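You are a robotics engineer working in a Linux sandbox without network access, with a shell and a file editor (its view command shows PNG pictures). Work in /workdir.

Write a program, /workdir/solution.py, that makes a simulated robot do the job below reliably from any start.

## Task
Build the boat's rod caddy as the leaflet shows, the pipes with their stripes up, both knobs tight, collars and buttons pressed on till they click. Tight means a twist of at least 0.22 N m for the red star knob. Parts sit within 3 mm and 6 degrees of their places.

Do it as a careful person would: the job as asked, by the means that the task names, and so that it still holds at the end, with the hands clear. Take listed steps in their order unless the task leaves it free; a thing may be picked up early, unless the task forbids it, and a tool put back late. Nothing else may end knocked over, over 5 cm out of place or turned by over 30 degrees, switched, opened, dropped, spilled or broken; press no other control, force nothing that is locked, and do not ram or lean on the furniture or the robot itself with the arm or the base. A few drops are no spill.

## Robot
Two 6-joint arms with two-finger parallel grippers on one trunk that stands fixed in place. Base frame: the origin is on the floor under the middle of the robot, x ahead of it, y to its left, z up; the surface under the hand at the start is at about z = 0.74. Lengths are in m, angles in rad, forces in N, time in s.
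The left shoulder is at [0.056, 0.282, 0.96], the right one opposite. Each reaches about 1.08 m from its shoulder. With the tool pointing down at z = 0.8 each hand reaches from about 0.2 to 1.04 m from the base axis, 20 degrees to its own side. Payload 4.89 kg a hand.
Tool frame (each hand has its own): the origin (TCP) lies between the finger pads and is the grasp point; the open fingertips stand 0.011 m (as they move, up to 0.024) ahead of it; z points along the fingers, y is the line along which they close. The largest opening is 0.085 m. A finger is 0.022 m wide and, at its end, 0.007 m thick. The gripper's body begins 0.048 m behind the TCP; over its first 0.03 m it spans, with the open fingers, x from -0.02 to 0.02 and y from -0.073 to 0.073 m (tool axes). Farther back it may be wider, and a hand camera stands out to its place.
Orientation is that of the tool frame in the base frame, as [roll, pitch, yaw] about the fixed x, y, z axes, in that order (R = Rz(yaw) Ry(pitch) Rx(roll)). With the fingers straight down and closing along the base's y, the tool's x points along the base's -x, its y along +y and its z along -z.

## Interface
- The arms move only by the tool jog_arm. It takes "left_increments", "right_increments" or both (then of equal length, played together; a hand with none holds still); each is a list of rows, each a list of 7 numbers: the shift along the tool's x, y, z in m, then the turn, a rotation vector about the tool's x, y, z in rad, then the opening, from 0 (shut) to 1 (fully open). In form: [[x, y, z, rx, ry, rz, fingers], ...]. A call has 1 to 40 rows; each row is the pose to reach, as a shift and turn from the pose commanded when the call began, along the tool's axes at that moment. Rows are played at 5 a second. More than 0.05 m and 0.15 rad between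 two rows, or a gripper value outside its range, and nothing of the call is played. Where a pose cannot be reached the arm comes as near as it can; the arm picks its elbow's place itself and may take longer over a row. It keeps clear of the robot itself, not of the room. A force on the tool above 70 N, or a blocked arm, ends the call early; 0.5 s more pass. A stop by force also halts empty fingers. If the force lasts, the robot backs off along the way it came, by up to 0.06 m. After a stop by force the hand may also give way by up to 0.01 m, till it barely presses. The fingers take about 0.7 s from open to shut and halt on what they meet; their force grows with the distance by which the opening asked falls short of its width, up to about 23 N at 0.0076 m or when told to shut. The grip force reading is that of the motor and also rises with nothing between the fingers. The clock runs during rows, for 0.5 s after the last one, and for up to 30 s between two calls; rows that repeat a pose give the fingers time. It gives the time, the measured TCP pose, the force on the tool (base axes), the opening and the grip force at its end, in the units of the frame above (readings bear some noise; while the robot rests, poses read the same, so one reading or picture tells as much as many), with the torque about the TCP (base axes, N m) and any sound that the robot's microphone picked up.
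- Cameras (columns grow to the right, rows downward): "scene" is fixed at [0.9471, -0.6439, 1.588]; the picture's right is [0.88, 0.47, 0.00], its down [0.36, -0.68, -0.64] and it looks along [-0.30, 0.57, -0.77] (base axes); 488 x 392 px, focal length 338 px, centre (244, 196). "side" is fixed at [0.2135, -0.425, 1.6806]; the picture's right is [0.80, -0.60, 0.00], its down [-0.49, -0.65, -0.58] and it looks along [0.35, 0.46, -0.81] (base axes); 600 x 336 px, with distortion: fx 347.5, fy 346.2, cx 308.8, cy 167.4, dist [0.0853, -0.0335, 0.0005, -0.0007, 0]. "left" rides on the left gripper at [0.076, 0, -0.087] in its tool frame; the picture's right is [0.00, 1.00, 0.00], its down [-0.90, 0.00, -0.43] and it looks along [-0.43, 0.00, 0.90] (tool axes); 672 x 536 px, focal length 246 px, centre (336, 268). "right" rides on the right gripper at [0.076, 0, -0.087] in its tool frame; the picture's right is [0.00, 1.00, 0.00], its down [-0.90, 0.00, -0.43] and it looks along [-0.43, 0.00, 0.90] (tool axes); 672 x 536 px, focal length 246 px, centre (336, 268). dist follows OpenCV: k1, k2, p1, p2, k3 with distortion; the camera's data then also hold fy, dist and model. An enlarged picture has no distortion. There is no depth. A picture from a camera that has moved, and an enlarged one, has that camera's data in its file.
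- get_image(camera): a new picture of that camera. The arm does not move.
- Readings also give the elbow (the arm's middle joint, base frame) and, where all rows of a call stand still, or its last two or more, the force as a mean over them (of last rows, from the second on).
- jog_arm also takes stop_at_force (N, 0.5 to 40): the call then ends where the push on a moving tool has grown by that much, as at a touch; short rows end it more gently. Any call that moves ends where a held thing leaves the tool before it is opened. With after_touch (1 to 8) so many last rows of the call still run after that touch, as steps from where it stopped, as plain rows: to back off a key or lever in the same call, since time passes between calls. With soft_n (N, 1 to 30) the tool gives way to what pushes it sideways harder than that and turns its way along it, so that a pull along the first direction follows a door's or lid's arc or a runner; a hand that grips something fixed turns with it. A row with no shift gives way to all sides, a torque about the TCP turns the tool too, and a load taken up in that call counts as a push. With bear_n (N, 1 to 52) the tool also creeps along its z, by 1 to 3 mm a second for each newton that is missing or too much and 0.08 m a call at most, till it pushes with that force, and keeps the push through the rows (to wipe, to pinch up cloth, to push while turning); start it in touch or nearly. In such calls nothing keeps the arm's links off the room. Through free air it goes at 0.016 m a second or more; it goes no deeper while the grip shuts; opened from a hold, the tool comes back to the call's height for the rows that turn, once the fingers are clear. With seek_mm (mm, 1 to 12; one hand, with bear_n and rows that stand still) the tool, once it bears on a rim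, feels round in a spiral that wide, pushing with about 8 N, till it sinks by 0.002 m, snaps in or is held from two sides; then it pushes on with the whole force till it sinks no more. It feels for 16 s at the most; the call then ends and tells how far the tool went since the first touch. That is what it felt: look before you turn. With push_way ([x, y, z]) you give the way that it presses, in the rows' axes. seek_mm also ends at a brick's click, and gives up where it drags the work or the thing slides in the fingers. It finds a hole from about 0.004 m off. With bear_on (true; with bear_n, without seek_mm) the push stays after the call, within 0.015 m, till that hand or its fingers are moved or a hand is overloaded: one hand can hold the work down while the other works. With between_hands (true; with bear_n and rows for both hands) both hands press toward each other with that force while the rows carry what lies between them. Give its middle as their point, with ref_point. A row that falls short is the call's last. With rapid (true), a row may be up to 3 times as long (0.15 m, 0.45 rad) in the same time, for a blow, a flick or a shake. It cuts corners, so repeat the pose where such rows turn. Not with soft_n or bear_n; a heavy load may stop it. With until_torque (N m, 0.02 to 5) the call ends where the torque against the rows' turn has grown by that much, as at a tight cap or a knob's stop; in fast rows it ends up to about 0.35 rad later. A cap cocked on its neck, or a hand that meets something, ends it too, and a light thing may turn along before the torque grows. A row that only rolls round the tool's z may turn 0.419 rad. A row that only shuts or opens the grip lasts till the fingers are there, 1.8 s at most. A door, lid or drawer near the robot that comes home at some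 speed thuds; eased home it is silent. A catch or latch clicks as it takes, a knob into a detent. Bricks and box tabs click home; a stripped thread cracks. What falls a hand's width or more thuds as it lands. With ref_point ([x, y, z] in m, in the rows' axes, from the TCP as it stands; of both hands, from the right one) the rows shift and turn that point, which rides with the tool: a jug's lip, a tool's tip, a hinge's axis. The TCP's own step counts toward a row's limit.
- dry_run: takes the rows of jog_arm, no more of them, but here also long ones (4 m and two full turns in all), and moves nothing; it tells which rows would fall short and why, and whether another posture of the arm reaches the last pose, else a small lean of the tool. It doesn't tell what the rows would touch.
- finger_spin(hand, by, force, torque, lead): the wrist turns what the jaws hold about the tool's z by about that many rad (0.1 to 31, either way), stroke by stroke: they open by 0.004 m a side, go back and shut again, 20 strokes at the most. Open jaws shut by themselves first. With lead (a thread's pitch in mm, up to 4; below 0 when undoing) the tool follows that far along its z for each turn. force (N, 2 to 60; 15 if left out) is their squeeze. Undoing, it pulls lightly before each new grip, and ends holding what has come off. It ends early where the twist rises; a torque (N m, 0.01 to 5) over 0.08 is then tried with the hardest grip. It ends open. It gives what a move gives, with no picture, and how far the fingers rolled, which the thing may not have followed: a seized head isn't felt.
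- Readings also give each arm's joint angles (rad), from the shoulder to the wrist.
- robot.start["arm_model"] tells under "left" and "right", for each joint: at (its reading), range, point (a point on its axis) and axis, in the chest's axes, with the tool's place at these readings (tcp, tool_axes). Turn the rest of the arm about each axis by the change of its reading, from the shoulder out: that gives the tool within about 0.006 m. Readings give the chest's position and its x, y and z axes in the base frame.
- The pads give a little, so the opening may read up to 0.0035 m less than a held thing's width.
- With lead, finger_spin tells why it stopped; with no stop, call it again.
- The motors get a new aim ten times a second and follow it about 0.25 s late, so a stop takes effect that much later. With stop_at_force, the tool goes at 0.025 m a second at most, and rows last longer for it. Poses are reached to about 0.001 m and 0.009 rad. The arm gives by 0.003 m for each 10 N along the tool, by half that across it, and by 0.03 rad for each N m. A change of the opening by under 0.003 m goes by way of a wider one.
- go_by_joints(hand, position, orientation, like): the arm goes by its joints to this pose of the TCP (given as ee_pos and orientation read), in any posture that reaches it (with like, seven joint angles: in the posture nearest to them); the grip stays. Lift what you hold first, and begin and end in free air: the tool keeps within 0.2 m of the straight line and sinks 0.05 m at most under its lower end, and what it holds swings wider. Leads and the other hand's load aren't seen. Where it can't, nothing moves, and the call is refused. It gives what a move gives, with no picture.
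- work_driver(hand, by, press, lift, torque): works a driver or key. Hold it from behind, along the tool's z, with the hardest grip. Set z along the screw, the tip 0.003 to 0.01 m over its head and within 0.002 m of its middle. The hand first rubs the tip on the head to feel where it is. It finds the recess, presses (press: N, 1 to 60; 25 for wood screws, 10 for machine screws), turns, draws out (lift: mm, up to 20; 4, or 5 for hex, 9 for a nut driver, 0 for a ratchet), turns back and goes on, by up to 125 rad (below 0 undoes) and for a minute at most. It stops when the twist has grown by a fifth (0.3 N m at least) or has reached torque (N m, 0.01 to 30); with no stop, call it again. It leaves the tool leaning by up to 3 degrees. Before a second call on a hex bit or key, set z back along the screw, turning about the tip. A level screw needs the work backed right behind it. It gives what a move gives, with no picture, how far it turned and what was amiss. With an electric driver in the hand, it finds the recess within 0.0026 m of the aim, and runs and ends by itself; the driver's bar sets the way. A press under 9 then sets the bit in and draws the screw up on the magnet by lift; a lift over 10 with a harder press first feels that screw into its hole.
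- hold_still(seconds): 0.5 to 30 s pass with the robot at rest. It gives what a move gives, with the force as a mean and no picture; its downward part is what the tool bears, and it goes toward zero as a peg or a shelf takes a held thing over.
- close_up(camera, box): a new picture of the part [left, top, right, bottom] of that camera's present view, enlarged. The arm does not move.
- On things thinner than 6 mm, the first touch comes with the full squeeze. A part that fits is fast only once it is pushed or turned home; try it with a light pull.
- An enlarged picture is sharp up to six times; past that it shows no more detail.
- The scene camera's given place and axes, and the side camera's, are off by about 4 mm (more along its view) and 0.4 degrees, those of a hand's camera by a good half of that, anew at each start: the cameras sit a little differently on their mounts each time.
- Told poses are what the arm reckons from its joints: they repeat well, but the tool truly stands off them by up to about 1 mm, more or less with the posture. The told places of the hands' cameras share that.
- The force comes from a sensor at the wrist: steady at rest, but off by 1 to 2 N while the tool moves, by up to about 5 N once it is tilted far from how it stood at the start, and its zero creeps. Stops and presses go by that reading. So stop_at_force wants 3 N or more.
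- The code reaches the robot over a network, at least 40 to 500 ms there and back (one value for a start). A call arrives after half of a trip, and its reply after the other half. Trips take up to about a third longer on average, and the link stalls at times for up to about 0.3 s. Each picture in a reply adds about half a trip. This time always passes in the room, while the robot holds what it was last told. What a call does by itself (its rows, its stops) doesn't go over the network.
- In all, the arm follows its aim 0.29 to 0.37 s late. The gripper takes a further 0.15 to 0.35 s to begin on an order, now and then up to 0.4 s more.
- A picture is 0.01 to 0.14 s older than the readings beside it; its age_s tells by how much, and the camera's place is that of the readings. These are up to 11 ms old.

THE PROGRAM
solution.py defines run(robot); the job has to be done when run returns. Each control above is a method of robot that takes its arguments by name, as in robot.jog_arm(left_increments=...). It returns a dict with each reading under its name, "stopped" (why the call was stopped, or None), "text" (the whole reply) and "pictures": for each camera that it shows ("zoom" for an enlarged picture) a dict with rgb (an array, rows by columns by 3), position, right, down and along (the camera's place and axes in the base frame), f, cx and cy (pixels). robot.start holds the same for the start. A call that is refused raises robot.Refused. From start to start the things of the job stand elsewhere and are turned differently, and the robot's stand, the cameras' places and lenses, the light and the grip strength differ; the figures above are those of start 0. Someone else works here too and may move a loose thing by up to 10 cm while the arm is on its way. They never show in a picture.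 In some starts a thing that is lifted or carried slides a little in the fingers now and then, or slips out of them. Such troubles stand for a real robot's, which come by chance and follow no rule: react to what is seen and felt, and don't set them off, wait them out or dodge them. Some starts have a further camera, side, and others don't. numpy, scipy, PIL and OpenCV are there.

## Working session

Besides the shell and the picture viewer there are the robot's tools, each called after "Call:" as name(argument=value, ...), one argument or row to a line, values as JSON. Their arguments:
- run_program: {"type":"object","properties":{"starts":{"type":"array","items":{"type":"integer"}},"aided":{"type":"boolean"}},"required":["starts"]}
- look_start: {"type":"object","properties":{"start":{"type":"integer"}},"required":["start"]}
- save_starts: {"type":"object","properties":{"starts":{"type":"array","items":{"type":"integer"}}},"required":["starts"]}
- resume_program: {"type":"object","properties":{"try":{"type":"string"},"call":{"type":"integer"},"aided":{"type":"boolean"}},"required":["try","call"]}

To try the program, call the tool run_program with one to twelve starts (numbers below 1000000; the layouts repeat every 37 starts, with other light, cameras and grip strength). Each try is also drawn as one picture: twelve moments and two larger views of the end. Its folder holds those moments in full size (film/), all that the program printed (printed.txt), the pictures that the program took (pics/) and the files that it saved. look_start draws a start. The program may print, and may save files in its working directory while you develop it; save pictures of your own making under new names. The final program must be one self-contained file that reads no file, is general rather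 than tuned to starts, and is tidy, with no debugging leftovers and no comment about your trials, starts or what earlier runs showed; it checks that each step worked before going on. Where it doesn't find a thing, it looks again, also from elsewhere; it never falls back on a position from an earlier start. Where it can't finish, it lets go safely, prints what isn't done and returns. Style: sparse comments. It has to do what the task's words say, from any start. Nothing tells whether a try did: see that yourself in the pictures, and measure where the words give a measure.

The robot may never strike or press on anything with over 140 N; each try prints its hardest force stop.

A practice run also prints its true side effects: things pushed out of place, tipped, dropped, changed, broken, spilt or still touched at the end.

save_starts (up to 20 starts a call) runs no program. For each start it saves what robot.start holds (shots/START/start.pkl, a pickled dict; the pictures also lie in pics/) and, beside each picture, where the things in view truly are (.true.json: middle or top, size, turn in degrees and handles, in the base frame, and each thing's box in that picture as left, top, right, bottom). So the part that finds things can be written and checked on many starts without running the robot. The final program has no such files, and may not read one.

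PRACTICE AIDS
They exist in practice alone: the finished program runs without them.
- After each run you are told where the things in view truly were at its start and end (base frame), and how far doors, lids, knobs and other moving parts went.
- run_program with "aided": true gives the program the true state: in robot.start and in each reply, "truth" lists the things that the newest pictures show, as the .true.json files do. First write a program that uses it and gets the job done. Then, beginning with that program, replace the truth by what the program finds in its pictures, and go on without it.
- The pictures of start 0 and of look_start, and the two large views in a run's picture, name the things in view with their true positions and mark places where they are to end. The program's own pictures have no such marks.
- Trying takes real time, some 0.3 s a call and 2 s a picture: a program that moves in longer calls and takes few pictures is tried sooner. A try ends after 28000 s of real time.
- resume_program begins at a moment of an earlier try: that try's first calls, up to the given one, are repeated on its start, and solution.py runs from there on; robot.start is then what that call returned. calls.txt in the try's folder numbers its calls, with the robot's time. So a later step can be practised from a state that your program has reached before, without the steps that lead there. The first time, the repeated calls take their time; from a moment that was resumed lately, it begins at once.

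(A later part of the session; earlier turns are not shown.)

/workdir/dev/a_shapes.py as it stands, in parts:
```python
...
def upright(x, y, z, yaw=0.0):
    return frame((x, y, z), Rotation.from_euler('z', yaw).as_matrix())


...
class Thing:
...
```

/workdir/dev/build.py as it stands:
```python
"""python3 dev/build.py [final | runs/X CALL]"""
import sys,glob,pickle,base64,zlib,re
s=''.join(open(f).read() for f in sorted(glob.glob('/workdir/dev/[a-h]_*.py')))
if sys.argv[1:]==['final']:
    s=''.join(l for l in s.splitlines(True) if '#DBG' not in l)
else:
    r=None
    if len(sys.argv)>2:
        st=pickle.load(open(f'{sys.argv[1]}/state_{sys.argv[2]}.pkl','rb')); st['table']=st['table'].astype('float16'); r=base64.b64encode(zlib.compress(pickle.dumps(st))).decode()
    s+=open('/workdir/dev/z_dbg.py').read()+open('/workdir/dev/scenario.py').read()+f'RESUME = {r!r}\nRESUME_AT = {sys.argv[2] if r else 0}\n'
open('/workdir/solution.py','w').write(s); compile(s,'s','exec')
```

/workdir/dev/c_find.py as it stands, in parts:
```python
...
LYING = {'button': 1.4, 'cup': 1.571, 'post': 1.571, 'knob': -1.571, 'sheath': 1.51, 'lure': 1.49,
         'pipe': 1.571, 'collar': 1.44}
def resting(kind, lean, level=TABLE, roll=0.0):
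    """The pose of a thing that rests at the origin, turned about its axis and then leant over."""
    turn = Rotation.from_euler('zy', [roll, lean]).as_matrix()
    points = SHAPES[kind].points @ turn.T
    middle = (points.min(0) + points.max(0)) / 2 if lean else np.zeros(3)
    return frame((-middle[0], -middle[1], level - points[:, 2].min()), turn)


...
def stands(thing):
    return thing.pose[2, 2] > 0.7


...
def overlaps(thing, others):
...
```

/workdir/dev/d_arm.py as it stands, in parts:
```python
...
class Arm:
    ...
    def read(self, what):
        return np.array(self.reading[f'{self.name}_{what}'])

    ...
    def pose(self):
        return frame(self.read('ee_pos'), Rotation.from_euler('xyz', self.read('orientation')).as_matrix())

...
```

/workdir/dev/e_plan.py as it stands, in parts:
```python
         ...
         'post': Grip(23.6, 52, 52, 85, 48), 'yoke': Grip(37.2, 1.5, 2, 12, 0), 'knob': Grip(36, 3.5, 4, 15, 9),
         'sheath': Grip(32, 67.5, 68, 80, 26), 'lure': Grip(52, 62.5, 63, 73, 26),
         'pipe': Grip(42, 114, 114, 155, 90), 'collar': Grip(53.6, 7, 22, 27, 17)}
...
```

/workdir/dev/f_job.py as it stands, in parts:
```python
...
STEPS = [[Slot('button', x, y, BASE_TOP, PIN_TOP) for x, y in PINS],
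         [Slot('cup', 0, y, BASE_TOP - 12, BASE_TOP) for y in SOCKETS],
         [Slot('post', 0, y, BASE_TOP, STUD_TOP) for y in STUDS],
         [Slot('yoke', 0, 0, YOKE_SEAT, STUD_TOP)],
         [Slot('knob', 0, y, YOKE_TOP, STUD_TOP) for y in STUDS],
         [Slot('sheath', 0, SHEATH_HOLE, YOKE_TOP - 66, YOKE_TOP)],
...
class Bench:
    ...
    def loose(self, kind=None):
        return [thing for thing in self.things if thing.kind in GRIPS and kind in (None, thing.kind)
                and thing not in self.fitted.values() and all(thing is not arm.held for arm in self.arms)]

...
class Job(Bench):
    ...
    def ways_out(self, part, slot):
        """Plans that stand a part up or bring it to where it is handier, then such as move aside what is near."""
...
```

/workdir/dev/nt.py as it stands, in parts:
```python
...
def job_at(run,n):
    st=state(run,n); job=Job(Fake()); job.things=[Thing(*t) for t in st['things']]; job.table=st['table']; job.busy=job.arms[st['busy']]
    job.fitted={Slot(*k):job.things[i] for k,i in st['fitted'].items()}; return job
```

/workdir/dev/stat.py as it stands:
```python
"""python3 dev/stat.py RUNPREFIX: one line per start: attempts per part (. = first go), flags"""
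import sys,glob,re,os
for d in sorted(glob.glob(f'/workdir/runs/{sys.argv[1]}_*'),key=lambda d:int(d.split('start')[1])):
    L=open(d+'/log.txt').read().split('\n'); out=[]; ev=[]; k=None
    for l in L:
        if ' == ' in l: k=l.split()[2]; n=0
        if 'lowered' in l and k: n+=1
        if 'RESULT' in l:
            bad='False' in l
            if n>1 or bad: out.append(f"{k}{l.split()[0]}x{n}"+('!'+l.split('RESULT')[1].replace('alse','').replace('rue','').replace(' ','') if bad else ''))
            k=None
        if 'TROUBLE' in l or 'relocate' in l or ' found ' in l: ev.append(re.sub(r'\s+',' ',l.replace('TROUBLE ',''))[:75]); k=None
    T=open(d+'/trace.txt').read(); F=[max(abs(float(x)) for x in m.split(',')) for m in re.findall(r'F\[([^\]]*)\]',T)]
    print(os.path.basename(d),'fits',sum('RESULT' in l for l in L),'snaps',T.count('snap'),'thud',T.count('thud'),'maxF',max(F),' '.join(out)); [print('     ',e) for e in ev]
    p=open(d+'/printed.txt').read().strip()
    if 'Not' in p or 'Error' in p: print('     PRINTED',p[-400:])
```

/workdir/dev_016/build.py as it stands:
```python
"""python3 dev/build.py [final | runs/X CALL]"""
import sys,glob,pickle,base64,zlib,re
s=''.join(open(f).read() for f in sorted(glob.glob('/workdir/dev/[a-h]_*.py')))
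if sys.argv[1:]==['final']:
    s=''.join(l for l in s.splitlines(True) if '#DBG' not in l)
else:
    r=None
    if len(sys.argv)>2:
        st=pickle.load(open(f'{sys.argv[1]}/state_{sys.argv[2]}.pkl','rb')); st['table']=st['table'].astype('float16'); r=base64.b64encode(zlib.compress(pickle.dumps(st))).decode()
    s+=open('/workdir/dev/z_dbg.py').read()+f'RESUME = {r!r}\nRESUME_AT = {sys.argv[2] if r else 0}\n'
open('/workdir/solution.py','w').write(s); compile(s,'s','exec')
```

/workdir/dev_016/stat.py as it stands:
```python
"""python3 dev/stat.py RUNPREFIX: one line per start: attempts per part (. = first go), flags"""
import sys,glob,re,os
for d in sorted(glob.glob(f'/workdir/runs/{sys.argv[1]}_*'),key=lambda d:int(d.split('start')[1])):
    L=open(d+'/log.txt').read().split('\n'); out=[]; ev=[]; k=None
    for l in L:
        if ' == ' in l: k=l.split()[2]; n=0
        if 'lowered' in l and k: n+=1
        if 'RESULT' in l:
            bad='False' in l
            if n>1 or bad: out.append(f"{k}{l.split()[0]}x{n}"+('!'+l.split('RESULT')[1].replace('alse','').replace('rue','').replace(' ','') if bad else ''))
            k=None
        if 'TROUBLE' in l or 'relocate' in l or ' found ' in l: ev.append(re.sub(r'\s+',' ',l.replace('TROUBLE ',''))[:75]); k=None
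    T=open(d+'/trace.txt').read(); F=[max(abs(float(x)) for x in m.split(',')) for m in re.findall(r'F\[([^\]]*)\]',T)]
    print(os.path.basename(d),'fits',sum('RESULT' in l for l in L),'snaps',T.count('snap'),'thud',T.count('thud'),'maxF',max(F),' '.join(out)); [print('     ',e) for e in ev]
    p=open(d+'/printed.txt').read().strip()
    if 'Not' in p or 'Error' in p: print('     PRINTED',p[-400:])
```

```bash
cd /workdir; cat > /tmp/t.py <<'EOF'
exec(open('/workdir/dev/nt.py').read())
import time
rng=np.random.default_rng(1)
for kind in ['button','cup','post','knob','sheath','lure','pipe','collar']:
    res=[];t0=time.time()
    for k in range(5):
        job=job_at(['016_start1','016_start2','016_start3','016_start5','016_start1'][k],0)
        part=job.loose(kind)[k%len(job.loose(kind))]; slot=next(s for st in STEPS for s in st if s.kind==kind)
        order=[s[0].kind for s in STEPS]
        job.things=[t for t in job.things if t.kind not in order[:order.index(kind)]]
        for _ in range(200):
            xy=part.pose[:2,3]+rng.normal(0,.04,2)
            p=upright(*xy,0,rng.uniform(-3.14,3.14))@resting(kind,LYING[kind] if k<4 else np.pi)
            if not overlaps(Thing(kind,p),[t for t in job.things if t is not part]): break
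        part.pose=p; s=''
        for n in range(6):
            if stands(part): s+='ok'; break
            plan=next(job.ways_out(part,slot),None)
            if plan is None: s+='FAIL(%.2f %.2f %.1f)'%(*xy,np.arctan2(p[1,2],p[0,2])); break
            s+='.' if plan.part is part else 'n'
            plan.part.pose=plan.goal
        res.append(s)
    print(kind,res,round(time.time()-t0),flush=True)
EOF
timeout 560 python3 /tmp/t.py
```

```text
button ['.ok', 'nn..ok', '.ok', 'nnFAIL(0.65 0.23 0.2)', 'nnFAIL(0.78 0.18 -1.2)'] 5
cup ['.ok', '..ok', '..ok', 'n..ok', '..ok'] 4
post ['..ok', '.ok', '.ok', '.ok', '..ok'] 1
knob ['..ok', '.ok', '.ok', '.ok', 'n..ok'] 3
sheath ['FAIL(0.60 -0.28 -1.4)', 'FAIL(0.97 -0.21 1.9)', 'FAIL(0.54 -0.02 -0.1)', 'FAIL(0.92 -0.35 0.6)', 'FAIL(0.64 -0.20 2.6)'] 23
lure ['.ok', '.ok', '.ok', '.ok', '..ok'] 0
pipe ['.ok', '..ok', '..ok', '.ok', '..ok'] 9
collar ['.ok', '.ok', '.ok', '.ok', '..ok'] 0
```

```bash
cd /workdir; sed -i "s/'sheath': Grip(32, 67.5, 68, 80, 26)/'sheath': Grip(32, 67.5, 68, 80, 71)/" dev/e_plan.py; sed -i "s/for kind in \[.*\]:/for kind in ['sheath']:/" /tmp/t.py; timeout 560 python3 /tmp/t.py; python3 dev/build.py; grep -n "def scenario" solution.py
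```

```text
sheath ['.ok', 'nFAIL(0.94 -0.18 -0.5)', '..ok', 'FAIL(0.95 -0.31 0.2)', '..ok'] 1
1630:def scenario(job): pass
```

Call:
run_program(
  starts=[4,6,7,8,9,10,11,12,13,14,15,16],
)

```text
start 4: the program ran to its end; ended at 1161 s after 461 calls; force stops 0; side effects: none; picture: runs/019_start4/film.png
truly, at the start (base frame, m): blue butt cup middle [0.703, -0.167, 0.754], turned 32.0 degrees; white rod pipe middle [0.632, 0.56, 0.822], turned 15.0 degrees; blue butt cup middle [0.601, -0.189, 0.754], turned 24.0 degrees; white rod pipe middle [0.716, 0.508, 0.822], turned -74.0 degrees; blue butt cup middle [0.634, -0.315, 0.754], turned -124.0 degrees; white rod pipe middle [0.911, 0.391, 0.822], turned 176.0 degrees; black post middle [0.599, 0.035, 0.782], turned 1.0 degrees; black post middle [0.561, -0.047, 0.782], turned -51.0 degrees; holed yoke board middle [0.837, 0.142, 0.746], turned -90.0 degrees; green pliers sheath middle [0.734, -0.25, 0.78], turned 176.0 degrees; orange lure cup middle [0.818, -0.322, 0.776], turned 103.0 degrees; flared collar middle [0.59, 0.367, 0.753], turned -88.0 degrees; yellow leash button middle [0.856, 0.406, 0.749], turned -113.0 degrees; flared collar middle [0.566, 0.456, 0.753], turned -119.0 degrees; yellow leash button middle [0.656, 0.449, 0.749], turned 170.0 degrees; flared collar middle [0.92, 0.537, 0.753], turned -126.0 degrees
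truly, at the end (base frame, m): blue butt cup middle [0.719, 0.192, 0.764], turned 1.0 degrees; white rod pipe middle [0.719, 0.267, 0.837], turned -89.0 degrees; blue butt cup middle [0.718, 0.117, 0.764], turned 40.0 degrees; white rod pipe middle [0.718, 0.117, 0.837], turned -179.0 degrees; blue butt cup middle [0.718, 0.267, 0.764], turned -49.0 degrees; white rod pipe middle [0.719, 0.192, 0.837], turned 146.0 degrees; black post middle [0.718, -0.058, 0.804], turned -29.0 degrees; black post middle [0.718, 0.341, 0.804], turned -6.0 degrees; holed yoke board middle [0.718, 0.142, 0.853], turned -90.0 degrees; green pliers sheath middle [0.718, 0.063, 0.833], turned -90.0 degrees; orange lure cup middle [0.719, 0.007, 0.835], turned -151.0 degrees; flared collar middle [0.719, 0.192, 0.917], turned -179.0 degrees; yellow leash button middle [0.675, 0.154, 0.772], turned -86.0 degrees; flared collar middle [0.718, 0.117, 0.917], turned 61.0 degrees; yellow leash button middle [0.675, 0.229, 0.771], turned 80.0 degrees; flared collar middle [0.718, 0.267, 0.917], turned 160.0 degrees

start 6: the program ran to its end; ended at 1180 s after 484 calls; force stops 0; side effects: none; picture: runs/019_start6/film.png
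truly, at the start (base frame, m): blue butt cup middle [0.704, -0.194, 0.754], turned 92.0 degrees; white rod pipe middle [0.783, 0.422, 0.822], turned -93.0 degrees; blue butt cup middle [0.81, -0.239, 0.754], turned 169.0 degrees; white rod pipe middle [0.797, 0.604, 0.822], turned 165.0 degrees; blue butt cup middle [1.057, -0.087, 0.754], turned -177.0 degrees; white rod pipe middle [0.998, 0.479, 0.822], turned -168.0 degrees; black post middle [0.776, -0.171, 0.782], turned 123.0 degrees; black post middle [0.703, -0.042, 0.782], turned -76.0 degrees; holed yoke board middle [0.951, 0.154, 0.746], turned -92.0 degrees; green pliers sheath middle [0.696, -0.284, 0.78], turned -177.0 degrees; orange lure cup middle [0.948, -0.254, 0.776], turned -150.0 degrees; flared collar middle [0.699, 0.458, 0.753], turned -35.0 degrees; yellow leash button middle [0.862, 0.412, 0.749], turned 69.0 degrees; flared collar middle [0.901, 0.539, 0.753], turned 36.0 degrees; yellow leash button middle [0.965, 0.412, 0.749], turned 12.0 degrees; flared collar middle [0.694, 0.569, 0.753], turned 73.0 degrees
truly, at the end (base frame, m): blue butt cup middle [0.818, 0.266, 0.764], turned -119.0 degrees; white rod pipe middle [0.818, 0.267, 0.837], turned -78.0 degrees; blue butt cup middle [0.817, 0.117, 0.764], turned 48.0 degrees; white rod pipe middle [0.818, 0.192, 0.837], turned 136.0 degrees; blue butt cup middle [0.818, 0.192, 0.764], turned 64.0 degrees; white rod pipe middle [0.817, 0.117, 0.837], turned -93.0 degrees; black post middle [0.819, 0.341, 0.804], turned -176.0 degrees; black post middle [0.817, -0.058, 0.804], turned -61.0 degrees; holed yoke board middle [0.818, 0.142, 0.853], turned -90.0 degrees; green pliers sheath middle [0.817, 0.061, 0.833], turned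 -90.0 degrees; orange lure cup middle [0.817, 0.006, 0.835], turned -75.0 degrees; flared collar middle [0.818, 0.192, 0.917], turned -124.0 degrees; yellow leash button middle [0.775, 0.229, 0.772], turned -156.0 degrees; flared collar middle [0.817, 0.117, 0.917], turned 110.0 degrees; yellow leash button middle [0.775, 0.154, 0.771], turned -78.0 degrees; flared collar middle [0.818, 0.267, 0.917], turned 119.0 degrees

start 7: the program ran to its end; ended at 1179 s after 489 calls; force stops 0; side effects: none; picture: runs/019_start7/film.png
truly, at the start (base frame, m): blue butt cup middle [0.613, -0.231, 0.754], turned -109.0 degrees; white rod pipe middle [0.686, 0.325, 0.822], turned -130.0 degrees; blue butt cup middle [0.655, -0.312, 0.754], turned 177.0 degrees; white rod pipe middle [0.809, 0.402, 0.822], turned -107.0 degrees; blue butt cup middle [0.599, -0.407, 0.754], turned -65.0 degrees; white rod pipe middle [0.63, 0.408, 0.822], turned -87.0 degrees; black post middle [0.859, -0.261, 0.782], turned 90.0 degrees; black post middle [0.759, -0.25, 0.782], turned -22.0 degrees; holed yoke board middle [0.837, 0.042, 0.746], turned -90.0 degrees; green pliers sheath middle [0.684, -0.398, 0.78], turned -133.0 degrees; orange lure cup middle [0.792, -0.374, 0.776], turned -162.0 degrees; flared collar middle [0.607, 0.281, 0.753], turned -179.0 degrees; yellow leash button middle [0.622, -0.146, 0.749], turned 179.0 degrees; flared collar middle [0.725, 0.409, 0.753], turned 114.0 degrees; yellow leash button middle [0.613, 0.338, 0.749], turned -46.0 degrees; flared collar middle [0.61, 0.082, 0.753], turned 6.0 degrees
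truly, at the end (base frame, m): blue butt cup middle [0.72, 0.017, 0.764], turned -34.0 degrees; white rod pipe middle [0.72, 0.018, 0.837], turned -146.0 degrees; blue butt cup middle [0.72, 0.092, 0.764], turned -62.0 degrees; white rod pipe middle [0.72, 0.092, 0.837], turned 136.0 degrees; blue butt cup middle [0.72, 0.167, 0.764], turned -34.0 degrees; white rod pipe middle [0.72, 0.168, 0.837], turned -162.0 degrees; black post middle [0.72, 0.242, 0.804], turned 150.0 degrees; black post middle [0.719, -0.158, 0.804], turned -21.0 degrees; holed yoke board middle [0.72, 0.042, 0.853], turned -90.0 degrees; green pliers sheath middle [0.72, -0.038, 0.833], turned -90.0 degrees; orange lure cup middle [0.72, -0.093, 0.835], turned -58.0 degrees; flared collar middle [0.72, 0.168, 0.917], turned 105.0 degrees; yellow leash button middle [0.677, 0.054, 0.771], turned 134.0 degrees; flared collar middle [0.72, 0.092, 0.917], turned 27.0 degrees; yellow leash button middle [0.677, -0.021, 0.771], turned -75.0 degrees; flared collar middle [0.72, 0.018, 0.917], turned 95.0 degrees
Not done: cup at +125 mm

start 8: the program ran to its end; ended at 1124 s after 500 calls; force stops 0; side effects: none; picture: runs/019_start8/film.png
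truly, at the start (base frame, m): blue butt cup middle [0.736, -0.412, 0.754], turned 169.0 degrees; white rod pipe middle [0.898, 0.454, 0.822], turned 110.0 degrees; blue butt cup middle [0.663, -0.177, 0.754], turned 113.0 degrees; white rod pipe middle [0.731, 0.556, 0.822], turned -65.0 degrees; blue butt cup middle [0.662, -0.307, 0.754], turned -87.0 degrees; white rod pipe middle [0.817, 0.375, 0.822], turned -34.0 degrees; black post middle [0.664, -0.039, 0.782], turned 168.0 degrees; black post middle [0.747, -0.184, 0.782], turned -42.0 degrees; holed yoke board middle [0.886, 0.108, 0.746], turned -91.0 degrees; green pliers sheath middle [0.885, -0.178, 0.78], turned -177.0 degrees; orange lure cup middle [0.745, -0.303, 0.776], turned -112.0 degrees; flared collar middle [0.621, 0.298, 0.753], turned 70.0 degrees; yellow leash button middle [0.969, 0.239, 0.749], turned 92.0 degrees; flared collar middle [0.702, 0.471, 0.753], turned 108.0 degrees; yellow leash button middle [0.752, 0.391, 0.749], turned 33.0 degrees; flared collar middle [0.621, 0.499, 0.753], turned -174.0 degrees
truly, at the end (base frame, m): blue butt cup middle [0.77, 0.066, 0.764], turned -42.0 degrees; white rod pipe middle [0.771, 0.217, 0.837], turned 6.0 degrees; blue butt cup middle [0.77, 0.141, 0.764], turned 98.0 degrees; white rod pipe middle [0.77, 0.066, 0.837], turned 174.0 degrees; blue butt cup middle [0.771, 0.216, 0.764], turned 3.0 degrees; white rod pipe middle [0.77, 0.141, 0.837], turned -109.0 degrees; black post middle [0.771, 0.291, 0.804], turned 167.0 degrees; black post middle [0.77, -0.108, 0.804], turned -27.0 degrees; holed yoke board middle [0.77, 0.091, 0.853], turned -90.0 degrees; green pliers sheath middle [0.77, 0.011, 0.833], turned -90.0 degrees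; orange lure cup middle [0.769, -0.044, 0.835], turned -7.0 degrees; flared collar middle [0.77, 0.066, 0.917], turned 101.0 degrees; yellow leash button middle [0.728, 0.179, 0.771], turned 77.0 degrees; flared collar middle [0.771, 0.217, 0.917], turned -177.0 degrees; yellow leash button middle [0.727, 0.104, 0.772], turned 78.0 degrees; flared collar middle [0.77, 0.141, 0.917], turned 94.0 degrees

start 9: the program ran to its end; ended at 1029 s after 472 calls; force stops 0; side effects: none; picture: runs/019_start9/film.png
truly, at the start (base frame, m): blue butt cup middle [0.874, -0.276, 0.754], turned 98.0 degrees; white rod pipe middle [0.81, 0.418, 0.822], turned 6.0 degrees; blue butt cup middle [0.761, -0.315, 0.754], turned -161.0 degrees; white rod pipe middle [0.696, 0.459, 0.822], turned 42.0 degrees; blue butt cup middle [0.652, -0.253, 0.754], turned 66.0 degrees; white rod pipe middle [0.975, 0.373, 0.822], turned -142.0 degrees; black post middle [0.597, -0.378, 0.782], turned 163.0 degrees; black post middle [0.757, -0.217, 0.782], turned 17.0 degrees; holed yoke board middle [0.844, 0.147, 0.746], turned -90.0 degrees; green pliers sheath middle [0.606, -0.116, 0.78], turned 138.0 degrees; orange lure cup middle [0.885, -0.127, 0.776], turned 169.0 degrees; flared collar middle [0.609, 0.377, 0.753], turned -3.0 degrees; yellow leash button middle [0.914, 0.198, 0.749], turned -69.0 degrees; flared collar middle [0.617, 0.496, 0.753], turned -101.0 degrees; yellow leash button middle [0.626, 0.013, 0.749], turned -151.0 degrees; flared collar middle [0.585, 0.655, 0.753], turned -11.0 degrees
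truly, at the end (base frame, m): blue butt cup middle [0.719, 0.116, 0.764], turned 82.0 degrees; white rod pipe middle [0.718, 0.116, 0.837], turned -115.0 degrees; blue butt cup middle [0.719, 0.191, 0.764], turned -101.0 degrees; white rod pipe middle [0.719, 0.266, 0.837], turned -63.0 degrees; blue butt cup middle [0.72, 0.266, 0.764], turned 141.0 degrees; white rod pipe middle [0.719, 0.19, 0.837], turned -173.0 degrees; black post middle [0.72, 0.342, 0.804], turned -137.0 degrees; black post middle [0.718, -0.059, 0.804], turned 32.0 degrees; holed yoke board middle [0.719, 0.141, 0.853], turned -90.0 degrees; green pliers sheath middle [0.719, 0.062, 0.833], turned 89.0 degrees; orange lure cup middle [0.719, 0.006, 0.835], turned -117.0 degrees; flared collar middle [0.719, 0.19, 0.917], turned -91.0 degrees; yellow leash button middle [0.677, 0.229, 0.771], turned -69.0 degrees; flared collar middle [0.719, 0.266, 0.917], turned -72.0 degrees; yellow leash button middle [0.676, 0.079, 0.771], turned -136.0 degrees; flared collar middle [0.718, 0.116, 0.917], turned -132.0 degrees

start 10: the program ran to its end; ended at 1050 s after 474 calls; force stops 0; side effects: none; picture: runs/019_start10/film.png
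truly, at the start (base frame, m): blue butt cup middle [0.645, -0.166, 0.754], turned 83.0 degrees; white rod pipe middle [0.814, 0.505, 0.822], turned -115.0 degrees; blue butt cup middle [0.702, -0.276, 0.754], turned 114.0 degrees; white rod pipe middle [0.668, 0.51, 0.822], turned -23.0 degrees; blue butt cup middle [0.621, -0.296, 0.754], turned 73.0 degrees; white rod pipe middle [0.873, 0.417, 0.822], turned 175.0 degrees; black post middle [0.634, -0.061, 0.782], turned 12.0 degrees; black post middle [0.877, -0.169, 0.782], turned 175.0 degrees; holed yoke board middle [0.887, 0.142, 0.746], turned -90.0 degrees; green pliers sheath middle [0.795, -0.156, 0.78], turned 112.0 degrees; orange lure cup middle [0.971, -0.038, 0.776], turned 166.0 degrees; flared collar middle [0.625, 0.371, 0.753], turned 101.0 degrees; yellow leash button middle [0.644, 0.453, 0.749], turned 121.0 degrees; flared collar middle [0.721, 0.423, 0.753], turned 158.0 degrees; yellow leash button middle [0.654, 0.083, 0.749], turned 75.0 degrees; flared collar middle [0.768, 0.605, 0.753], turned 178.0 degrees
truly, at the end (base frame, m): blue butt cup middle [0.768, 0.116, 0.764], turned 112.0 degrees; white rod pipe middle [0.768, 0.266, 0.837], turned -85.0 degrees; blue butt cup middle [0.768, 0.192, 0.764], turned 69.0 degrees; white rod pipe middle [0.768, 0.116, 0.837], turned -129.0 degrees; blue butt cup middle [0.768, 0.266, 0.764], turned 133.0 degrees; white rod pipe middle [0.767, 0.191, 0.837], turned 114.0 degrees; black post middle [0.768, 0.342, 0.804], turned 57.0 degrees; black post middle [0.767, -0.058, 0.804], turned 175.0 degrees; holed yoke board middle [0.767, 0.141, 0.853], turned -90.0 degrees; green pliers sheath middle [0.767, 0.061, 0.833], turned 90.0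 degrees; orange lure cup middle [0.767, 0.006, 0.835], turned -134.0 degrees; flared collar middle [0.768, 0.266, 0.917], turned 26.0 degrees; yellow leash button middle [0.725, 0.229, 0.771], turned 74.0 degrees; flared collar middle [0.767, 0.191, 0.917], turned 157.0 degrees; yellow leash button middle [0.725, 0.154, 0.771], turned 75.0 degrees; flared collar middle [0.768, 0.116, 0.917], turned 42.0 degrees

start 11: the program ran to its end; ended at 1114 s after 508 calls; force stops 0; side effects: none; picture: runs/019_start11/film.png
truly, at the start (base frame, m): blue butt cup middle [0.86, -0.112, 0.754], turned 29.0 degrees; white rod pipe middle [0.918, 0.586, 0.822], turned -53.0 degrees; blue butt cup middle [0.71, -0.242, 0.754], turned 37.0 degrees; white rod pipe middle [0.734, 0.66, 0.822], turned 133.0 degrees; blue butt cup middle [0.814, -0.287, 0.754], turned -17.0 degrees; white rod pipe middle [0.885, 0.49, 0.822], turned -17.0 degrees; black post middle [1.005, 0.051, 0.782], turned 64.0 degrees; black post middle [0.998, -0.058, 0.782], turned -58.0 degrees; holed yoke board middle [0.937, 0.192, 0.746], turned -90.0 degrees; green pliers sheath middle [0.819, -0.199, 0.78], turned 42.0 degrees; orange lure cup middle [0.715, -0.045, 0.776], turned -1.0 degrees; flared collar middle [0.706, 0.41, 0.753], turned 84.0 degrees; yellow leash button middle [0.674, 0.346, 0.749], turned -15.0 degrees; flared collar middle [1.032, 0.426, 0.753], turned 21.0 degrees; yellow leash button middle [0.674, 0.176, 0.749], turned 12.0 degrees; flared collar middle [0.734, 0.507, 0.753], turned -79.0 degrees
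truly, at the end (base frame, m): blue butt cup middle [0.819, 0.241, 0.764], turned -180.0 degrees; white rod pipe middle [0.819, 0.166, 0.837], turned 21.0 degrees; blue butt cup middle [0.819, 0.316, 0.764], turned 83.0 degrees; white rod pipe middle [0.819, 0.316, 0.837], turned 178.0 degrees; blue butt cup middle [0.819, 0.166, 0.764], turned -77.0 degrees; white rod pipe middle [0.818, 0.241, 0.837], turned 33.0 degrees; black post middle [0.819, 0.391, 0.804], turned 90.0 degrees; black post middle [0.819, -0.009, 0.804], turned -57.0 degrees; holed yoke board middle [0.818, 0.191, 0.853], turned -90.0 degrees; green pliers sheath middle [0.818, 0.111, 0.833], turned 90.0 degrees; orange lure cup middle [0.818, 0.056, 0.835], turned -80.0 degrees; flared collar middle [0.818, 0.241, 0.917], turned 177.0 degrees; yellow leash button middle [0.776, 0.279, 0.771], turned -119.0 degrees; flared collar middle [0.819, 0.166, 0.917], turned 156.0 degrees; yellow leash button middle [0.776, 0.204, 0.771], turned 27.0 degrees; flared collar middle [0.819, 0.316, 0.917], turned 45.0 degrees

start 12: the program ran to its end; ended at 1625 s after 618 calls; force stops 0; side effects: none; picture: runs/019_start12/film.png
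truly, at the start (base frame, m): blue butt cup middle [0.883, -0.052, 0.754], turned 70.0 degrees; white rod pipe middle [0.606, 0.262, 0.822], turned 1.0 degrees; blue butt cup middle [0.646, -0.084, 0.754], turned 108.0 degrees; white rod pipe middle [0.559, 0.492, 0.822], turned 3.0 degrees; blue butt cup middle [0.898, -0.244, 0.754], turned 88.0 degrees; white rod pipe middle [0.961, 0.482, 0.822], turned 72.0 degrees; black post middle [0.644, -0.225, 0.782], turned -70.0 degrees; black post middle [0.907, 0.18, 0.782], turned 131.0 degrees; holed yoke board middle [0.832, 0.216, 0.746], turned -90.0 degrees; green pliers sheath middle [0.563, -0.014, 0.78], turned -157.0 degrees; orange lure cup middle [0.591, 0.166, 0.776], turned -164.0 degrees; flared collar middle [0.562, 0.368, 0.753], turned -91.0 degrees; yellow leash button middle [0.913, 0.369, 0.749], turned 33.0 degrees; flared collar middle [0.662, 0.47, 0.753], turned -74.0 degrees; yellow leash button middle [0.668, 0.562, 0.749], turned -111.0 degrees; flared collar middle [0.592, 0.609, 0.753], turned -114.0 degrees
truly, at the end (base frame, m): blue butt cup middle [0.719, 0.242, 0.764], turned -170.0 degrees; white rod pipe middle [0.719, 0.168, 0.837], turned 60.0 degrees; blue butt cup middle [0.719, 0.317, 0.764], turned -117.0 degrees; white rod pipe middle [0.719, 0.317, 0.837], turned 62.0 degrees; blue butt cup middle [0.719, 0.167, 0.764], turned 73.0 degrees; white rod pipe middle [0.719, 0.242, 0.837], turned 57.0 degrees; black post middle [0.718, -0.008, 0.804], turned -55.0 degrees; black post middle [0.719, 0.392, 0.804], turned 176.0 degrees; holed yoke board middle [0.719, 0.192, 0.853], turned -90.0 degrees; green pliers sheath middle [0.718, 0.112, 0.833], turned -90.0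 degrees; orange lure cup middle [0.719, 0.057, 0.835], turned -104.0 degrees; flared collar middle [0.719, 0.168, 0.917], turned -61.0 degrees; yellow leash button middle [0.676, 0.13, 0.771], turned 17.0 degrees; flared collar middle [0.719, 0.242, 0.917], turned -74.0 degrees; yellow leash button middle [0.676, 0.28, 0.771], turned -128.0 degrees; flared collar middle [0.719, 0.317, 0.917], turned -83.0 degrees

start 13: the program ran to its end; ended at 1270 s after 513 calls; force stops 0; side effects: none; picture: runs/019_start13/film.png
truly, at the start (base frame, m): blue butt cup middle [0.603, -0.147, 0.754], turned -159.0 degrees; white rod pipe middle [0.944, 0.586, 0.822], turned 105.0 degrees; blue butt cup middle [0.706, -0.212, 0.754], turned 178.0 degrees; white rod pipe middle [0.812, 0.513, 0.822], turned -83.0 degrees; blue butt cup middle [0.958, -0.184, 0.754], turned 161.0 degrees; white rod pipe middle [0.724, 0.531, 0.822], turned -4.0 degrees; black post middle [0.611, 0.123, 0.782], turned -160.0 degrees; black post middle [0.846, -0.008, 0.782], turned 119.0 degrees; holed yoke board middle [0.839, 0.247, 0.746], turned -92.0 degrees; green pliers sheath middle [0.629, -0.213, 0.78], turned -98.0 degrees; orange lure cup middle [0.777, -0.095, 0.776], turned -112.0 degrees; flared collar middle [0.596, 0.624, 0.753], turned -130.0 degrees; yellow leash button middle [0.831, 0.592, 0.749], turned 10.0 degrees; flared collar middle [0.585, 0.537, 0.753], turned -95.0 degrees; yellow leash button middle [0.586, 0.299, 0.749], turned -172.0 degrees; flared collar middle [0.717, 0.712, 0.753], turned 71.0 degrees
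truly, at the end (base frame, m): blue butt cup middle [0.719, 0.366, 0.764], turned -39.0 degrees; white rod pipe middle [0.72, 0.291, 0.837], turned 120.0 degrees; blue butt cup middle [0.719, 0.291, 0.764], turned -77.0 degrees; white rod pipe middle [0.719, 0.366, 0.837], turned 37.0 degrees; blue butt cup middle [0.719, 0.216, 0.764], turned -119.0 degrees; white rod pipe middle [0.719, 0.216, 0.837], turned -153.0 degrees; black post middle [0.719, 0.441, 0.804], turned -116.0 degrees; black post middle [0.718, 0.041, 0.804], turned 105.0 degrees; holed yoke board middle [0.719, 0.241, 0.853], turned -90.0 degrees; green pliers sheath middle [0.719, 0.162, 0.833], turned -90.0 degrees; orange lure cup middle [0.718, 0.106, 0.835], turned -37.0 degrees; flared collar middle [0.719, 0.366, 0.917], turned -145.0 degrees; yellow leash button middle [0.676, 0.254, 0.772], turned 69.0 degrees; flared collar middle [0.72, 0.291, 0.917], turned -50.0 degrees; yellow leash button middle [0.676, 0.179, 0.771], turned -172.0 degrees; flared collar middle [0.719, 0.216, 0.917], turned -63.0 degrees

start 14: the program ran to its end; ended at 1144 s after 521 calls; force stops 0; side effects: none; picture: runs/019_start14/film.png
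truly, at the start (base frame, m): blue butt cup middle [0.593, -0.067, 0.754], turned -77.0 degrees; white rod pipe middle [0.607, 0.104, 0.822], turned 43.0 degrees; blue butt cup middle [0.639, -0.145, 0.754], turned -123.0 degrees; white rod pipe middle [0.599, 0.61, 0.822], turned 164.0 degrees; blue butt cup middle [0.902, -0.271, 0.754], turned -36.0 degrees; white rod pipe middle [0.932, 0.284, 0.822], turned 72.0 degrees; black post middle [0.843, -0.2, 0.782], turned 24.0 degrees; black post middle [0.762, -0.305, 0.782], turned 18.0 degrees; holed yoke board middle [0.837, 0.142, 0.746], turned -90.0 degrees; green pliers sheath middle [0.666, -0.249, 0.78], turned 71.0 degrees; orange lure cup middle [0.646, -0.351, 0.776], turned 14.0 degrees; flared collar middle [0.727, 0.551, 0.753], turned 179.0 degrees; yellow leash button middle [0.617, 0.217, 0.749], turned 166.0 degrees; flared collar middle [0.735, 0.432, 0.753], turned -69.0 degrees; yellow leash button middle [0.907, 0.06, 0.749], turned 100.0 degrees; flared collar middle [0.913, 0.438, 0.753], turned 105.0 degrees
truly, at the end (base frame, m): blue butt cup middle [0.719, 0.191, 0.764], turned -107.0 degrees; white rod pipe middle [0.72, 0.116, 0.837], turned 104.0 degrees; blue butt cup middle [0.719, 0.265, 0.764], turned -15.0 degrees; white rod pipe middle [0.72, 0.266, 0.837], turned 74.0 degrees; blue butt cup middle [0.72, 0.115, 0.764], turned 69.0 degrees; white rod pipe middle [0.72, 0.191, 0.837], turned -107.0 degrees; black post middle [0.719, 0.341, 0.804], turned 68.0 degrees; black post middle [0.72, -0.06, 0.804], turned 33.0 degrees; holed yoke board middle [0.72, 0.14, 0.853], turned -90.0 degrees; green pliers sheath middle [0.719, 0.06, 0.833], turned 90.0 degrees; orange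 lure cup middle [0.72, 0.005, 0.835], turned 120.0 degrees; flared collar middle [0.72, 0.116, 0.917], turned 40.0 degrees; yellow leash button middle [0.676, 0.078, 0.772], turned -58.0 degrees; flared collar middle [0.801, -0.028, 0.766], turned -157.0 degrees; yellow leash button middle [0.676, 0.153, 0.772], turned 9.0 degrees; flared collar middle [0.72, 0.191, 0.917], turned 60.0 degrees
Stopped: the collar can not be reached
Not done: collar at +125 mm

start 15: the program ran to its end; ended at 1044 s after 470 calls; force stops 0; side effects: none; picture: runs/019_start15/film.png
truly, at the start (base frame, m): blue butt cup middle [0.693, 0.051, 0.754], turned 140.0 degrees; white rod pipe middle [0.724, 0.531, 0.822], turned -10.0 degrees; blue butt cup middle [0.93, -0.26, 0.754], turned -6.0 degrees; white rod pipe middle [0.709, 0.609, 0.822], turned 101.0 degrees; blue butt cup middle [0.728, -0.217, 0.754], turned 45.0 degrees; white rod pipe middle [0.999, 0.548, 0.822], turned -50.0 degrees; black post middle [0.706, -0.147, 0.782], turned -6.0 degrees; black post middle [0.891, -0.179, 0.782], turned -6.0 degrees; holed yoke board middle [0.939, 0.153, 0.746], turned -87.0 degrees; green pliers sheath middle [0.826, -0.152, 0.78], turned -165.0 degrees; orange lure cup middle [0.739, -0.337, 0.776], turned 50.0 degrees; flared collar middle [0.686, 0.34, 0.753], turned -78.0 degrees; yellow leash button middle [0.778, 0.473, 0.749], turned -65.0 degrees; flared collar middle [0.925, 0.485, 0.753], turned 0.0 degrees; yellow leash button middle [1.008, 0.057, 0.749], turned 86.0 degrees; flared collar middle [0.843, 0.453, 0.753], turned -122.0 degrees
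truly, at the end (base frame, m): blue butt cup middle [0.818, 0.267, 0.764], turned -175.0 degrees; white rod pipe middle [0.818, 0.266, 0.837], turned 140.0 degrees; blue butt cup middle [0.818, 0.116, 0.764], turned 10.0 degrees; white rod pipe middle [0.818, 0.116, 0.837], turned -19.0 degrees; blue butt cup middle [0.818, 0.191, 0.764], turned -165.0 degrees; white rod pipe middle [0.818, 0.191, 0.837], turned -65.0 degrees; black post middle [0.818, 0.342, 0.804], turned 39.0 degrees; black post middle [0.818, -0.059, 0.804], turned 24.0 degrees; holed yoke board middle [0.818, 0.141, 0.853], turned -90.0 degrees; green pliers sheath middle [0.818, 0.061, 0.833], turned 90.0 degrees; orange lure cup middle [0.818, 0.006, 0.835], turned 154.0 degrees; flared collar middle [0.818, 0.116, 0.917], turned -167.0 degrees; yellow leash button middle [0.775, 0.229, 0.772], turned -80.0 degrees; flared collar middle [0.818, 0.191, 0.917], turned -90.0 degrees; yellow leash button middle [0.775, 0.154, 0.771], turned 70.0 degrees; flared collar middle [0.818, 0.266, 0.917], turned -77.0 degrees
Not done: cup at -25 mm

start 16: the program ran to its end; ended at 1096 s after 473 calls; force stops 0; side effects: none; picture: runs/019_start16/film.png
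truly, at the start (base frame, m): blue butt cup middle [0.589, -0.094, 0.754], turned 166.0 degrees; white rod pipe middle [0.878, 0.376, 0.822], turned 21.0 degrees; blue butt cup middle [0.762, -0.23, 0.754], turned 60.0 degrees; white rod pipe middle [0.62, 0.498, 0.822], turned -89.0 degrees; blue butt cup middle [0.67, -0.288, 0.754], turned -121.0 degrees; white rod pipe middle [0.791, 0.423, 0.822], turned -104.0 degrees; black post middle [0.862, -0.288, 0.782], turned 32.0 degrees; black post middle [0.807, -0.329, 0.782], turned -83.0 degrees; holed yoke board middle [0.87, 0.085, 0.746], turned -93.0 degrees; green pliers sheath middle [0.836, -0.199, 0.78], turned 97.0 degrees; orange lure cup middle [0.91, -0.194, 0.776], turned 11.0 degrees; flared collar middle [0.605, 0.326, 0.753], turned 152.0 degrees; yellow leash button middle [0.689, 0.449, 0.749], turned -82.0 degrees; flared collar middle [0.707, 0.603, 0.753], turned -179.0 degrees; yellow leash button middle [0.572, 0.051, 0.749], turned 59.0 degrees; flared collar middle [0.623, 0.424, 0.753], turned 152.0 degrees
truly, at the end (base frame, m): blue butt cup middle [0.718, 0.142, 0.764], turned -179.0 degrees; white rod pipe middle [0.719, 0.217, 0.837], turned -84.0 degrees; blue butt cup middle [0.719, 0.067, 0.764], turned 135.0 degrees; white rod pipe middle [0.719, 0.067, 0.837], turned 167.0 degrees; blue butt cup middle [0.719, 0.217, 0.764], turned -47.0 degrees; white rod pipe middle [0.719, 0.141, 0.837], turned -134.0 degrees; black post middle [0.719, 0.292, 0.804], turned 30.0 degrees; black post middle [0.718, -0.108, 0.804], turned -68.0 degrees; holed yoke board middle [0.718, 0.092, 0.853], turned -90.0 degrees; green pliers sheath middle [0.718, 0.012, 0.833], turned 90.0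 degrees; orange lure cup middle [0.718, -0.044, 0.835], turned 86.0 degrees; flared collar middle [0.719, 0.141, 0.917], turned 62.0 degrees; yellow leash button middle [0.676, 0.179, 0.771], turned -112.0 degrees; flared collar middle [0.719, 0.067, 0.917], turned 45.0 degrees; yellow leash button middle [0.675, 0.029, 0.771], turned 91.0 degrees; flared collar middle [0.719, 0.217, 0.917], turned -178.0 degrees
```

```bash
cd /workdir; cp solution.py /tmp/sol_019.py; rm -rf dev_019; cp -r dev dev_019; python3 dev/stat.py 019
```

```text
019_start4 fits 19 snaps 6 thud 0 maxF 25.0 
      #175 something has been moved
019_start6 fits 19 snaps 6 thud 0 maxF 25.7 
      #120 relocate cup 1.0 1.0 [ 1.06 -0.09] [0.71 0.12] right 6.5166
      #274 relocate knob 1.0 1.0 [ 0.93 -0.12] [ 0.74 -0.14] right 0.9856
019_start7 fits 19 snaps 6 thud 0 maxF 19.7 
      #30 something has been moved
     PRINTED Not done: cup at +125 mm
019_start8 fits 19 snaps 6 thud 0 maxF 25.5 
      #176 something has been moved
      #189 something has been moved
      #202 something has been moved
019_start9 fits 19 snaps 6 thud 0 maxF 20.9 sheath#353x2
019_start10 fits 19 snaps 6 thud 0 maxF 20.9 
      #179 something has been moved
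      #192 something has been moved
019_start11 fits 19 snaps 6 thud 0 maxF 17.0 
      #159 relocate post 1.0 1.0 [1. 0.05] [0.81 0.47] left 2.0056
      #170 the post left the fingers
      #429 the collar left the fingers
      #438 relocate collar 0.1 1.0 [0.71 0.53] [0.71 0.53] left 3.0975
019_start12 fits 19 snaps 6 thud 0 maxF 19.6 
      #63 the left arm was stopped on its way
      #114 something has been moved
      #141 relocate button 1.0 1.0 [0.57 0.53] [0.62 0.34] left 3.3471
      #346 something has been moved
      #472 relocate pipe -1.0 -0.0 [0.56 0.49] [0.66 0.6 ] left 2.5136
      #475 other way up pipe
      #475 the pipe can not be reached
      #535 no pipe is to be seen
019_start13 fits 19 snaps 6 thud 0 maxF 22.9 
      #55 the button left the fingers
      #64 relocate button 0.2 1.0 [0.63 0.44] [0.62 0.44] left 2.6971
      #65 the left arm was stopped on its way
      #74 relocate button 0.2 1.0 [0.63 0.44] [0.62 0.44] left 2.9363
      #93 something has been moved
019_start14 fits 18 snaps 5 thud 1 maxF 7.8 pipe#418x2
      #460 the collar left the fingers
      #469 the collar can not be reached
      #478 the collar can not be reached
      #487 the collar can not be reached
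      #496 the collar can not be reached
      #505 the collar can not be reached
      #514 the collar can not be reached
     PRINTED Stopped: the collar can not be reached
Not done: collar at +125 mm
019_start15 fits 19 snaps 6 thud 0 maxF 7.7 
      #51 something has been moved
      #64 something has been moved
     PRINTED Not done: cup at -25 mm
019_start16 fits 19 snaps 6 thud 0 maxF 10.3 
      #31 something has been moved
```

```bash
cd /workdir; cat > /tmp/t.py <<'EOF'
import glob,re,sys,numpy as np
for d in sorted(glob.glob(f'/workdir/runs/{sys.argv[1]}_*'),key=lambda d:int(d.split('start')[1])):
    out=[];cur=None
    for l in open(d+'/log.txt'):
        if '== knob' in l: cur=[]; out.append(cur); tot=0
        if 'stroke' in l: tot+=float(l.split()[2]); 
        if 'tighten' in l:
            p=l.replace('[',' ').replace(']',' ').split(); 
            if not cur: cur.append('%.0f:'%tot)
            cur.append('%d'%round(100*(float(p[6])-float(p[3]))))
    g=max(float(x) for x in re.findall(r' g([0-9.]+)',open(d+'/trace.txt').read()))
    ins=[l for l in open(d+'/log.txt') if 'inspect' in l][0]
    sh=re.findall(r"\('(\w+)', (?:np.float64\()?([0-9.]+|None)",ins)
    print(d[-7:],g,' | '.join(' '.join(c) for c in out),' LOW',[(k,v) for k,v in sh if v=='None' or float(v)<.6])
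EOF
cp /tmp/t.py dev/knobs.py; python3 dev/knobs.py 019
```

```text
_start4 39.5 38: 15 25 30 42 | 38: 18 28 18 37  LOW [('cup', '0.43'), ('cup', 'None'), ('cup', '0.38')]
_start6 36.5 38: 9 15 21 23 32 40 | 38: 13 16 17 22 37  LOW [('cup', 'None'), ('cup', 'None'), ('cup', 'None')]
_start7 22.7 38: 8 14 18 24 30 21 19 27 38 | 38: 9 19 10 22 31 35  LOW [('cup', '0.12'), ('cup', '0.33'), ('cup', 'None')]
_start8 31.4 38: 11 6 12 21 25 10 30 36 | 38: 14 22 27 30 44  LOW [('cup', 'None'), ('cup', 'None'), ('cup', '0.4')]
_start9 26.5 38: 10 15 15 23 29 22 11 38 | 38: 2 7 10 20 24 9 25 31 39  LOW [('cup', 'None'), ('cup', 'None'), ('cup', 'None')]
start10 30.5 38: 29 32 24 4 37 | 39: 23 23 37  LOW [('cup', '0.4'), ('cup', 'None'), ('cup', 'None')]
start11 24.4 38: 22 28 36 | 39: 26 36  LOW [('cup', 'None'), ('cup', 'None'), ('cup', 'None')]
start12 26.5 38: 11 16 22 24 15 13 32 37 |  | 38: 17 22 29 38  LOW [('cup', 'None'), ('cup', '0.57'), ('cup', 'None')]
start13 31.7 38: 8 6 19 22 22 34 | 38: 10 14 20 21 38  LOW [('cup', 'None'), ('cup', 'None'), ('cup', 'None')]
start14 33.5 38: 14 18 23 31 41 | 38: 12 16 19 25 17 31 41  LOW [('cup', 'None'), ('cup', '0.5'), ('cup', 'None')]
start15 45.3 38: 22 23 27 30 44 | 38: 19 38  LOW [('cup', 'None'), ('cup', 'None'), ('cup', '0.0')]
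start16 44.8 38: 9 14 18 24 32 29 46 | 38: 3 14 13 22 34  LOW [('cup', '0.4'), ('cup', 'None'), ('cup', 'None')]
```

```bash
cd /workdir; awk '$1>=58 && $1<=66' runs/019_start12/trace.txt | cut -c1-260; echo; awk '$1>=63 && $1<=67' runs/019_start13/trace.txt | cut -c1-260; grep -E "^#(5[0-9]|6[0-9]|7[0-4]) " runs/019_start12/log.txt | cut -c1-200
```

```text
58 t194.9 jog_arm l  n2 [-1.35  1.37 -1.1  -0.   -0.   -0.01 32.6 ] -> [912.1 369.2 815. ] F[-0.3, -0.4, 0.0] M[0.06, -0.05, -0.01] w0.0333 g0.0 
59 t197.8 jog_arm l {'stop_at_force': 6} n10 [-0.   -0.   44.66  0.    0.   -0.   32.6 ] -> [912.4 369.8 770.2] F[-0.3, 0.0, 0.3] M[-0.01, -0.02, 0.0] w0.0333 g0.1 
60 t199.6 jog_arm l  n2 [-0. -0.  0.  0.  0. -0.  0.] -> [912.4 369.8 770.4] F[-0.4, 0.0, 0.1] M[-0.02, -0.05, 0.0] w0.0198 g26.1 
61 t201.3 jog_arm l {'stop_at_force': 15} n4 [ -0.  -0. -13.   0.   0.  -0.   0.] -> [912.4 369.8 783.3] F[0.1, -0.6, -0.5] M[0.08, 0.02, -0.02] w0.0198 g25.6 
62 t205.6 jog_arm l  n17 [251.94 -25.33 -74.48  -0.     0.     0.27   0.  ] -> [675.9 279.5 857.7] F[0.1, -0.6, -0.6] M[0.08, 0.0, 0.0] w0.0198 g25.4 
63 t208.5 jog_arm l {'stop_at_force': 6} n10 [-0.08  0.   42.02  0.    0.   -0.    0.  ] -> [675.7 279.5 820.9] F[-0.1, -0.5, 0.1] M[0.09, 0.03, -0.02] w0.0198 g25.9 stopped in row 10 (left hand): the force on the tool changed by as much as was asked; the comm
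64 t211.0 jog_arm l {'stop_at_force': 15} n8 [  0.21   0.01 -30.     0.     0.     0.     0.  ] -> [675.6 279.3 850.6] F[-0.1, 0.1, -0.3] M[0.0, -0.02, -0.01] w0.0198 g25.4 
65 t214.4 jog_arm l  n13 [-236.45   91.33   -1.04    0.     -0.     -0.27    0.  ] -> [912.6 369.9 850.1] F[-0.8, -0.2, -0.3] M[0.01, -0.11, 0.0] w0.0198 g25.3 
66 t218.1 jog_arm l {'stop_at_force': 6} n14 [-0.12 -0.   60.   -0.    0.    0.    0.  ] -> [912.8 369.7 790.8] F[0.1, -0.4, -0.1] M[0.04, 0.01, 0.01] w0.0198 g25.9 

63 t153.2 jog_arm l  n14 [ -1.18 480.3    0.68   0.     0.     0.    85.  ] -> [ 719.9  620.  1169.4] F[0.2, -0.5, -0.3] M[0.07, 0.03, -0.01] w0.0848 g0.1 
64 tNone close_up l {'camera': 'left'} 
65 t160.8 jog_arm l  n21 [ 123.9  -213.12  202.82   -1.02    0.73    1.87   33.  ] -> [625.2 423.5 986.1] F[0.4, -1.6, 1.4] M[-0.02, 0.09, 0.12] w0.0333 g0.1 
66 t162.1 jog_arm l  n2 [ 0.   0.   0.   0.   0.  -0.  33.3] -> [625.5 423.6 986. ] F[0.4, -1.2, 1.9] M[-0.12, 0.11, 0.1] w0.0333 g0.1 
67 t163.6 jog_arm l  n3 [ 67.4    0.37 -43.09   0.     0.    -0.    33.3 ] -> [ 625.7  423.  1065.9] F[-0.2, -1.2, 0.8] M[0.03, 0.03, 0.04] w0.0333 g0.2 
#52    caddy q=0.99 d=[-0.03 -0.04 -0.12  0.    0.   -0.44]
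#52    best_of 78 [] next [0.32 0.28]
#52 lacking {'pipe': 1}
#52 checkpoint t 151.9
#52 == button 87.5 left cost 1.26 [0.91 0.37 0.77 0.26 0.  ] [-0.  0.]
#57    support button 1.0 [ 23.5 -10. ]
#57    above q=0.93 d=[ 0.42 -0.46  0.    0.    0.    0.  ]
#60    gripped 0.0198 26.1 [ 0.1   0.27 -0.06  0.6   2.   -3.79]
#63 TROUBLE the left arm was stopped on its way
#67       stage 0.9375
#67    held q=0.94 d=[ 0.    0.28 -0.45 -0.    0.   -0.  ]
#69    lowered 4.5 [0.  0.1 0.6] [-0.02  0.01  0.  ] True False
```

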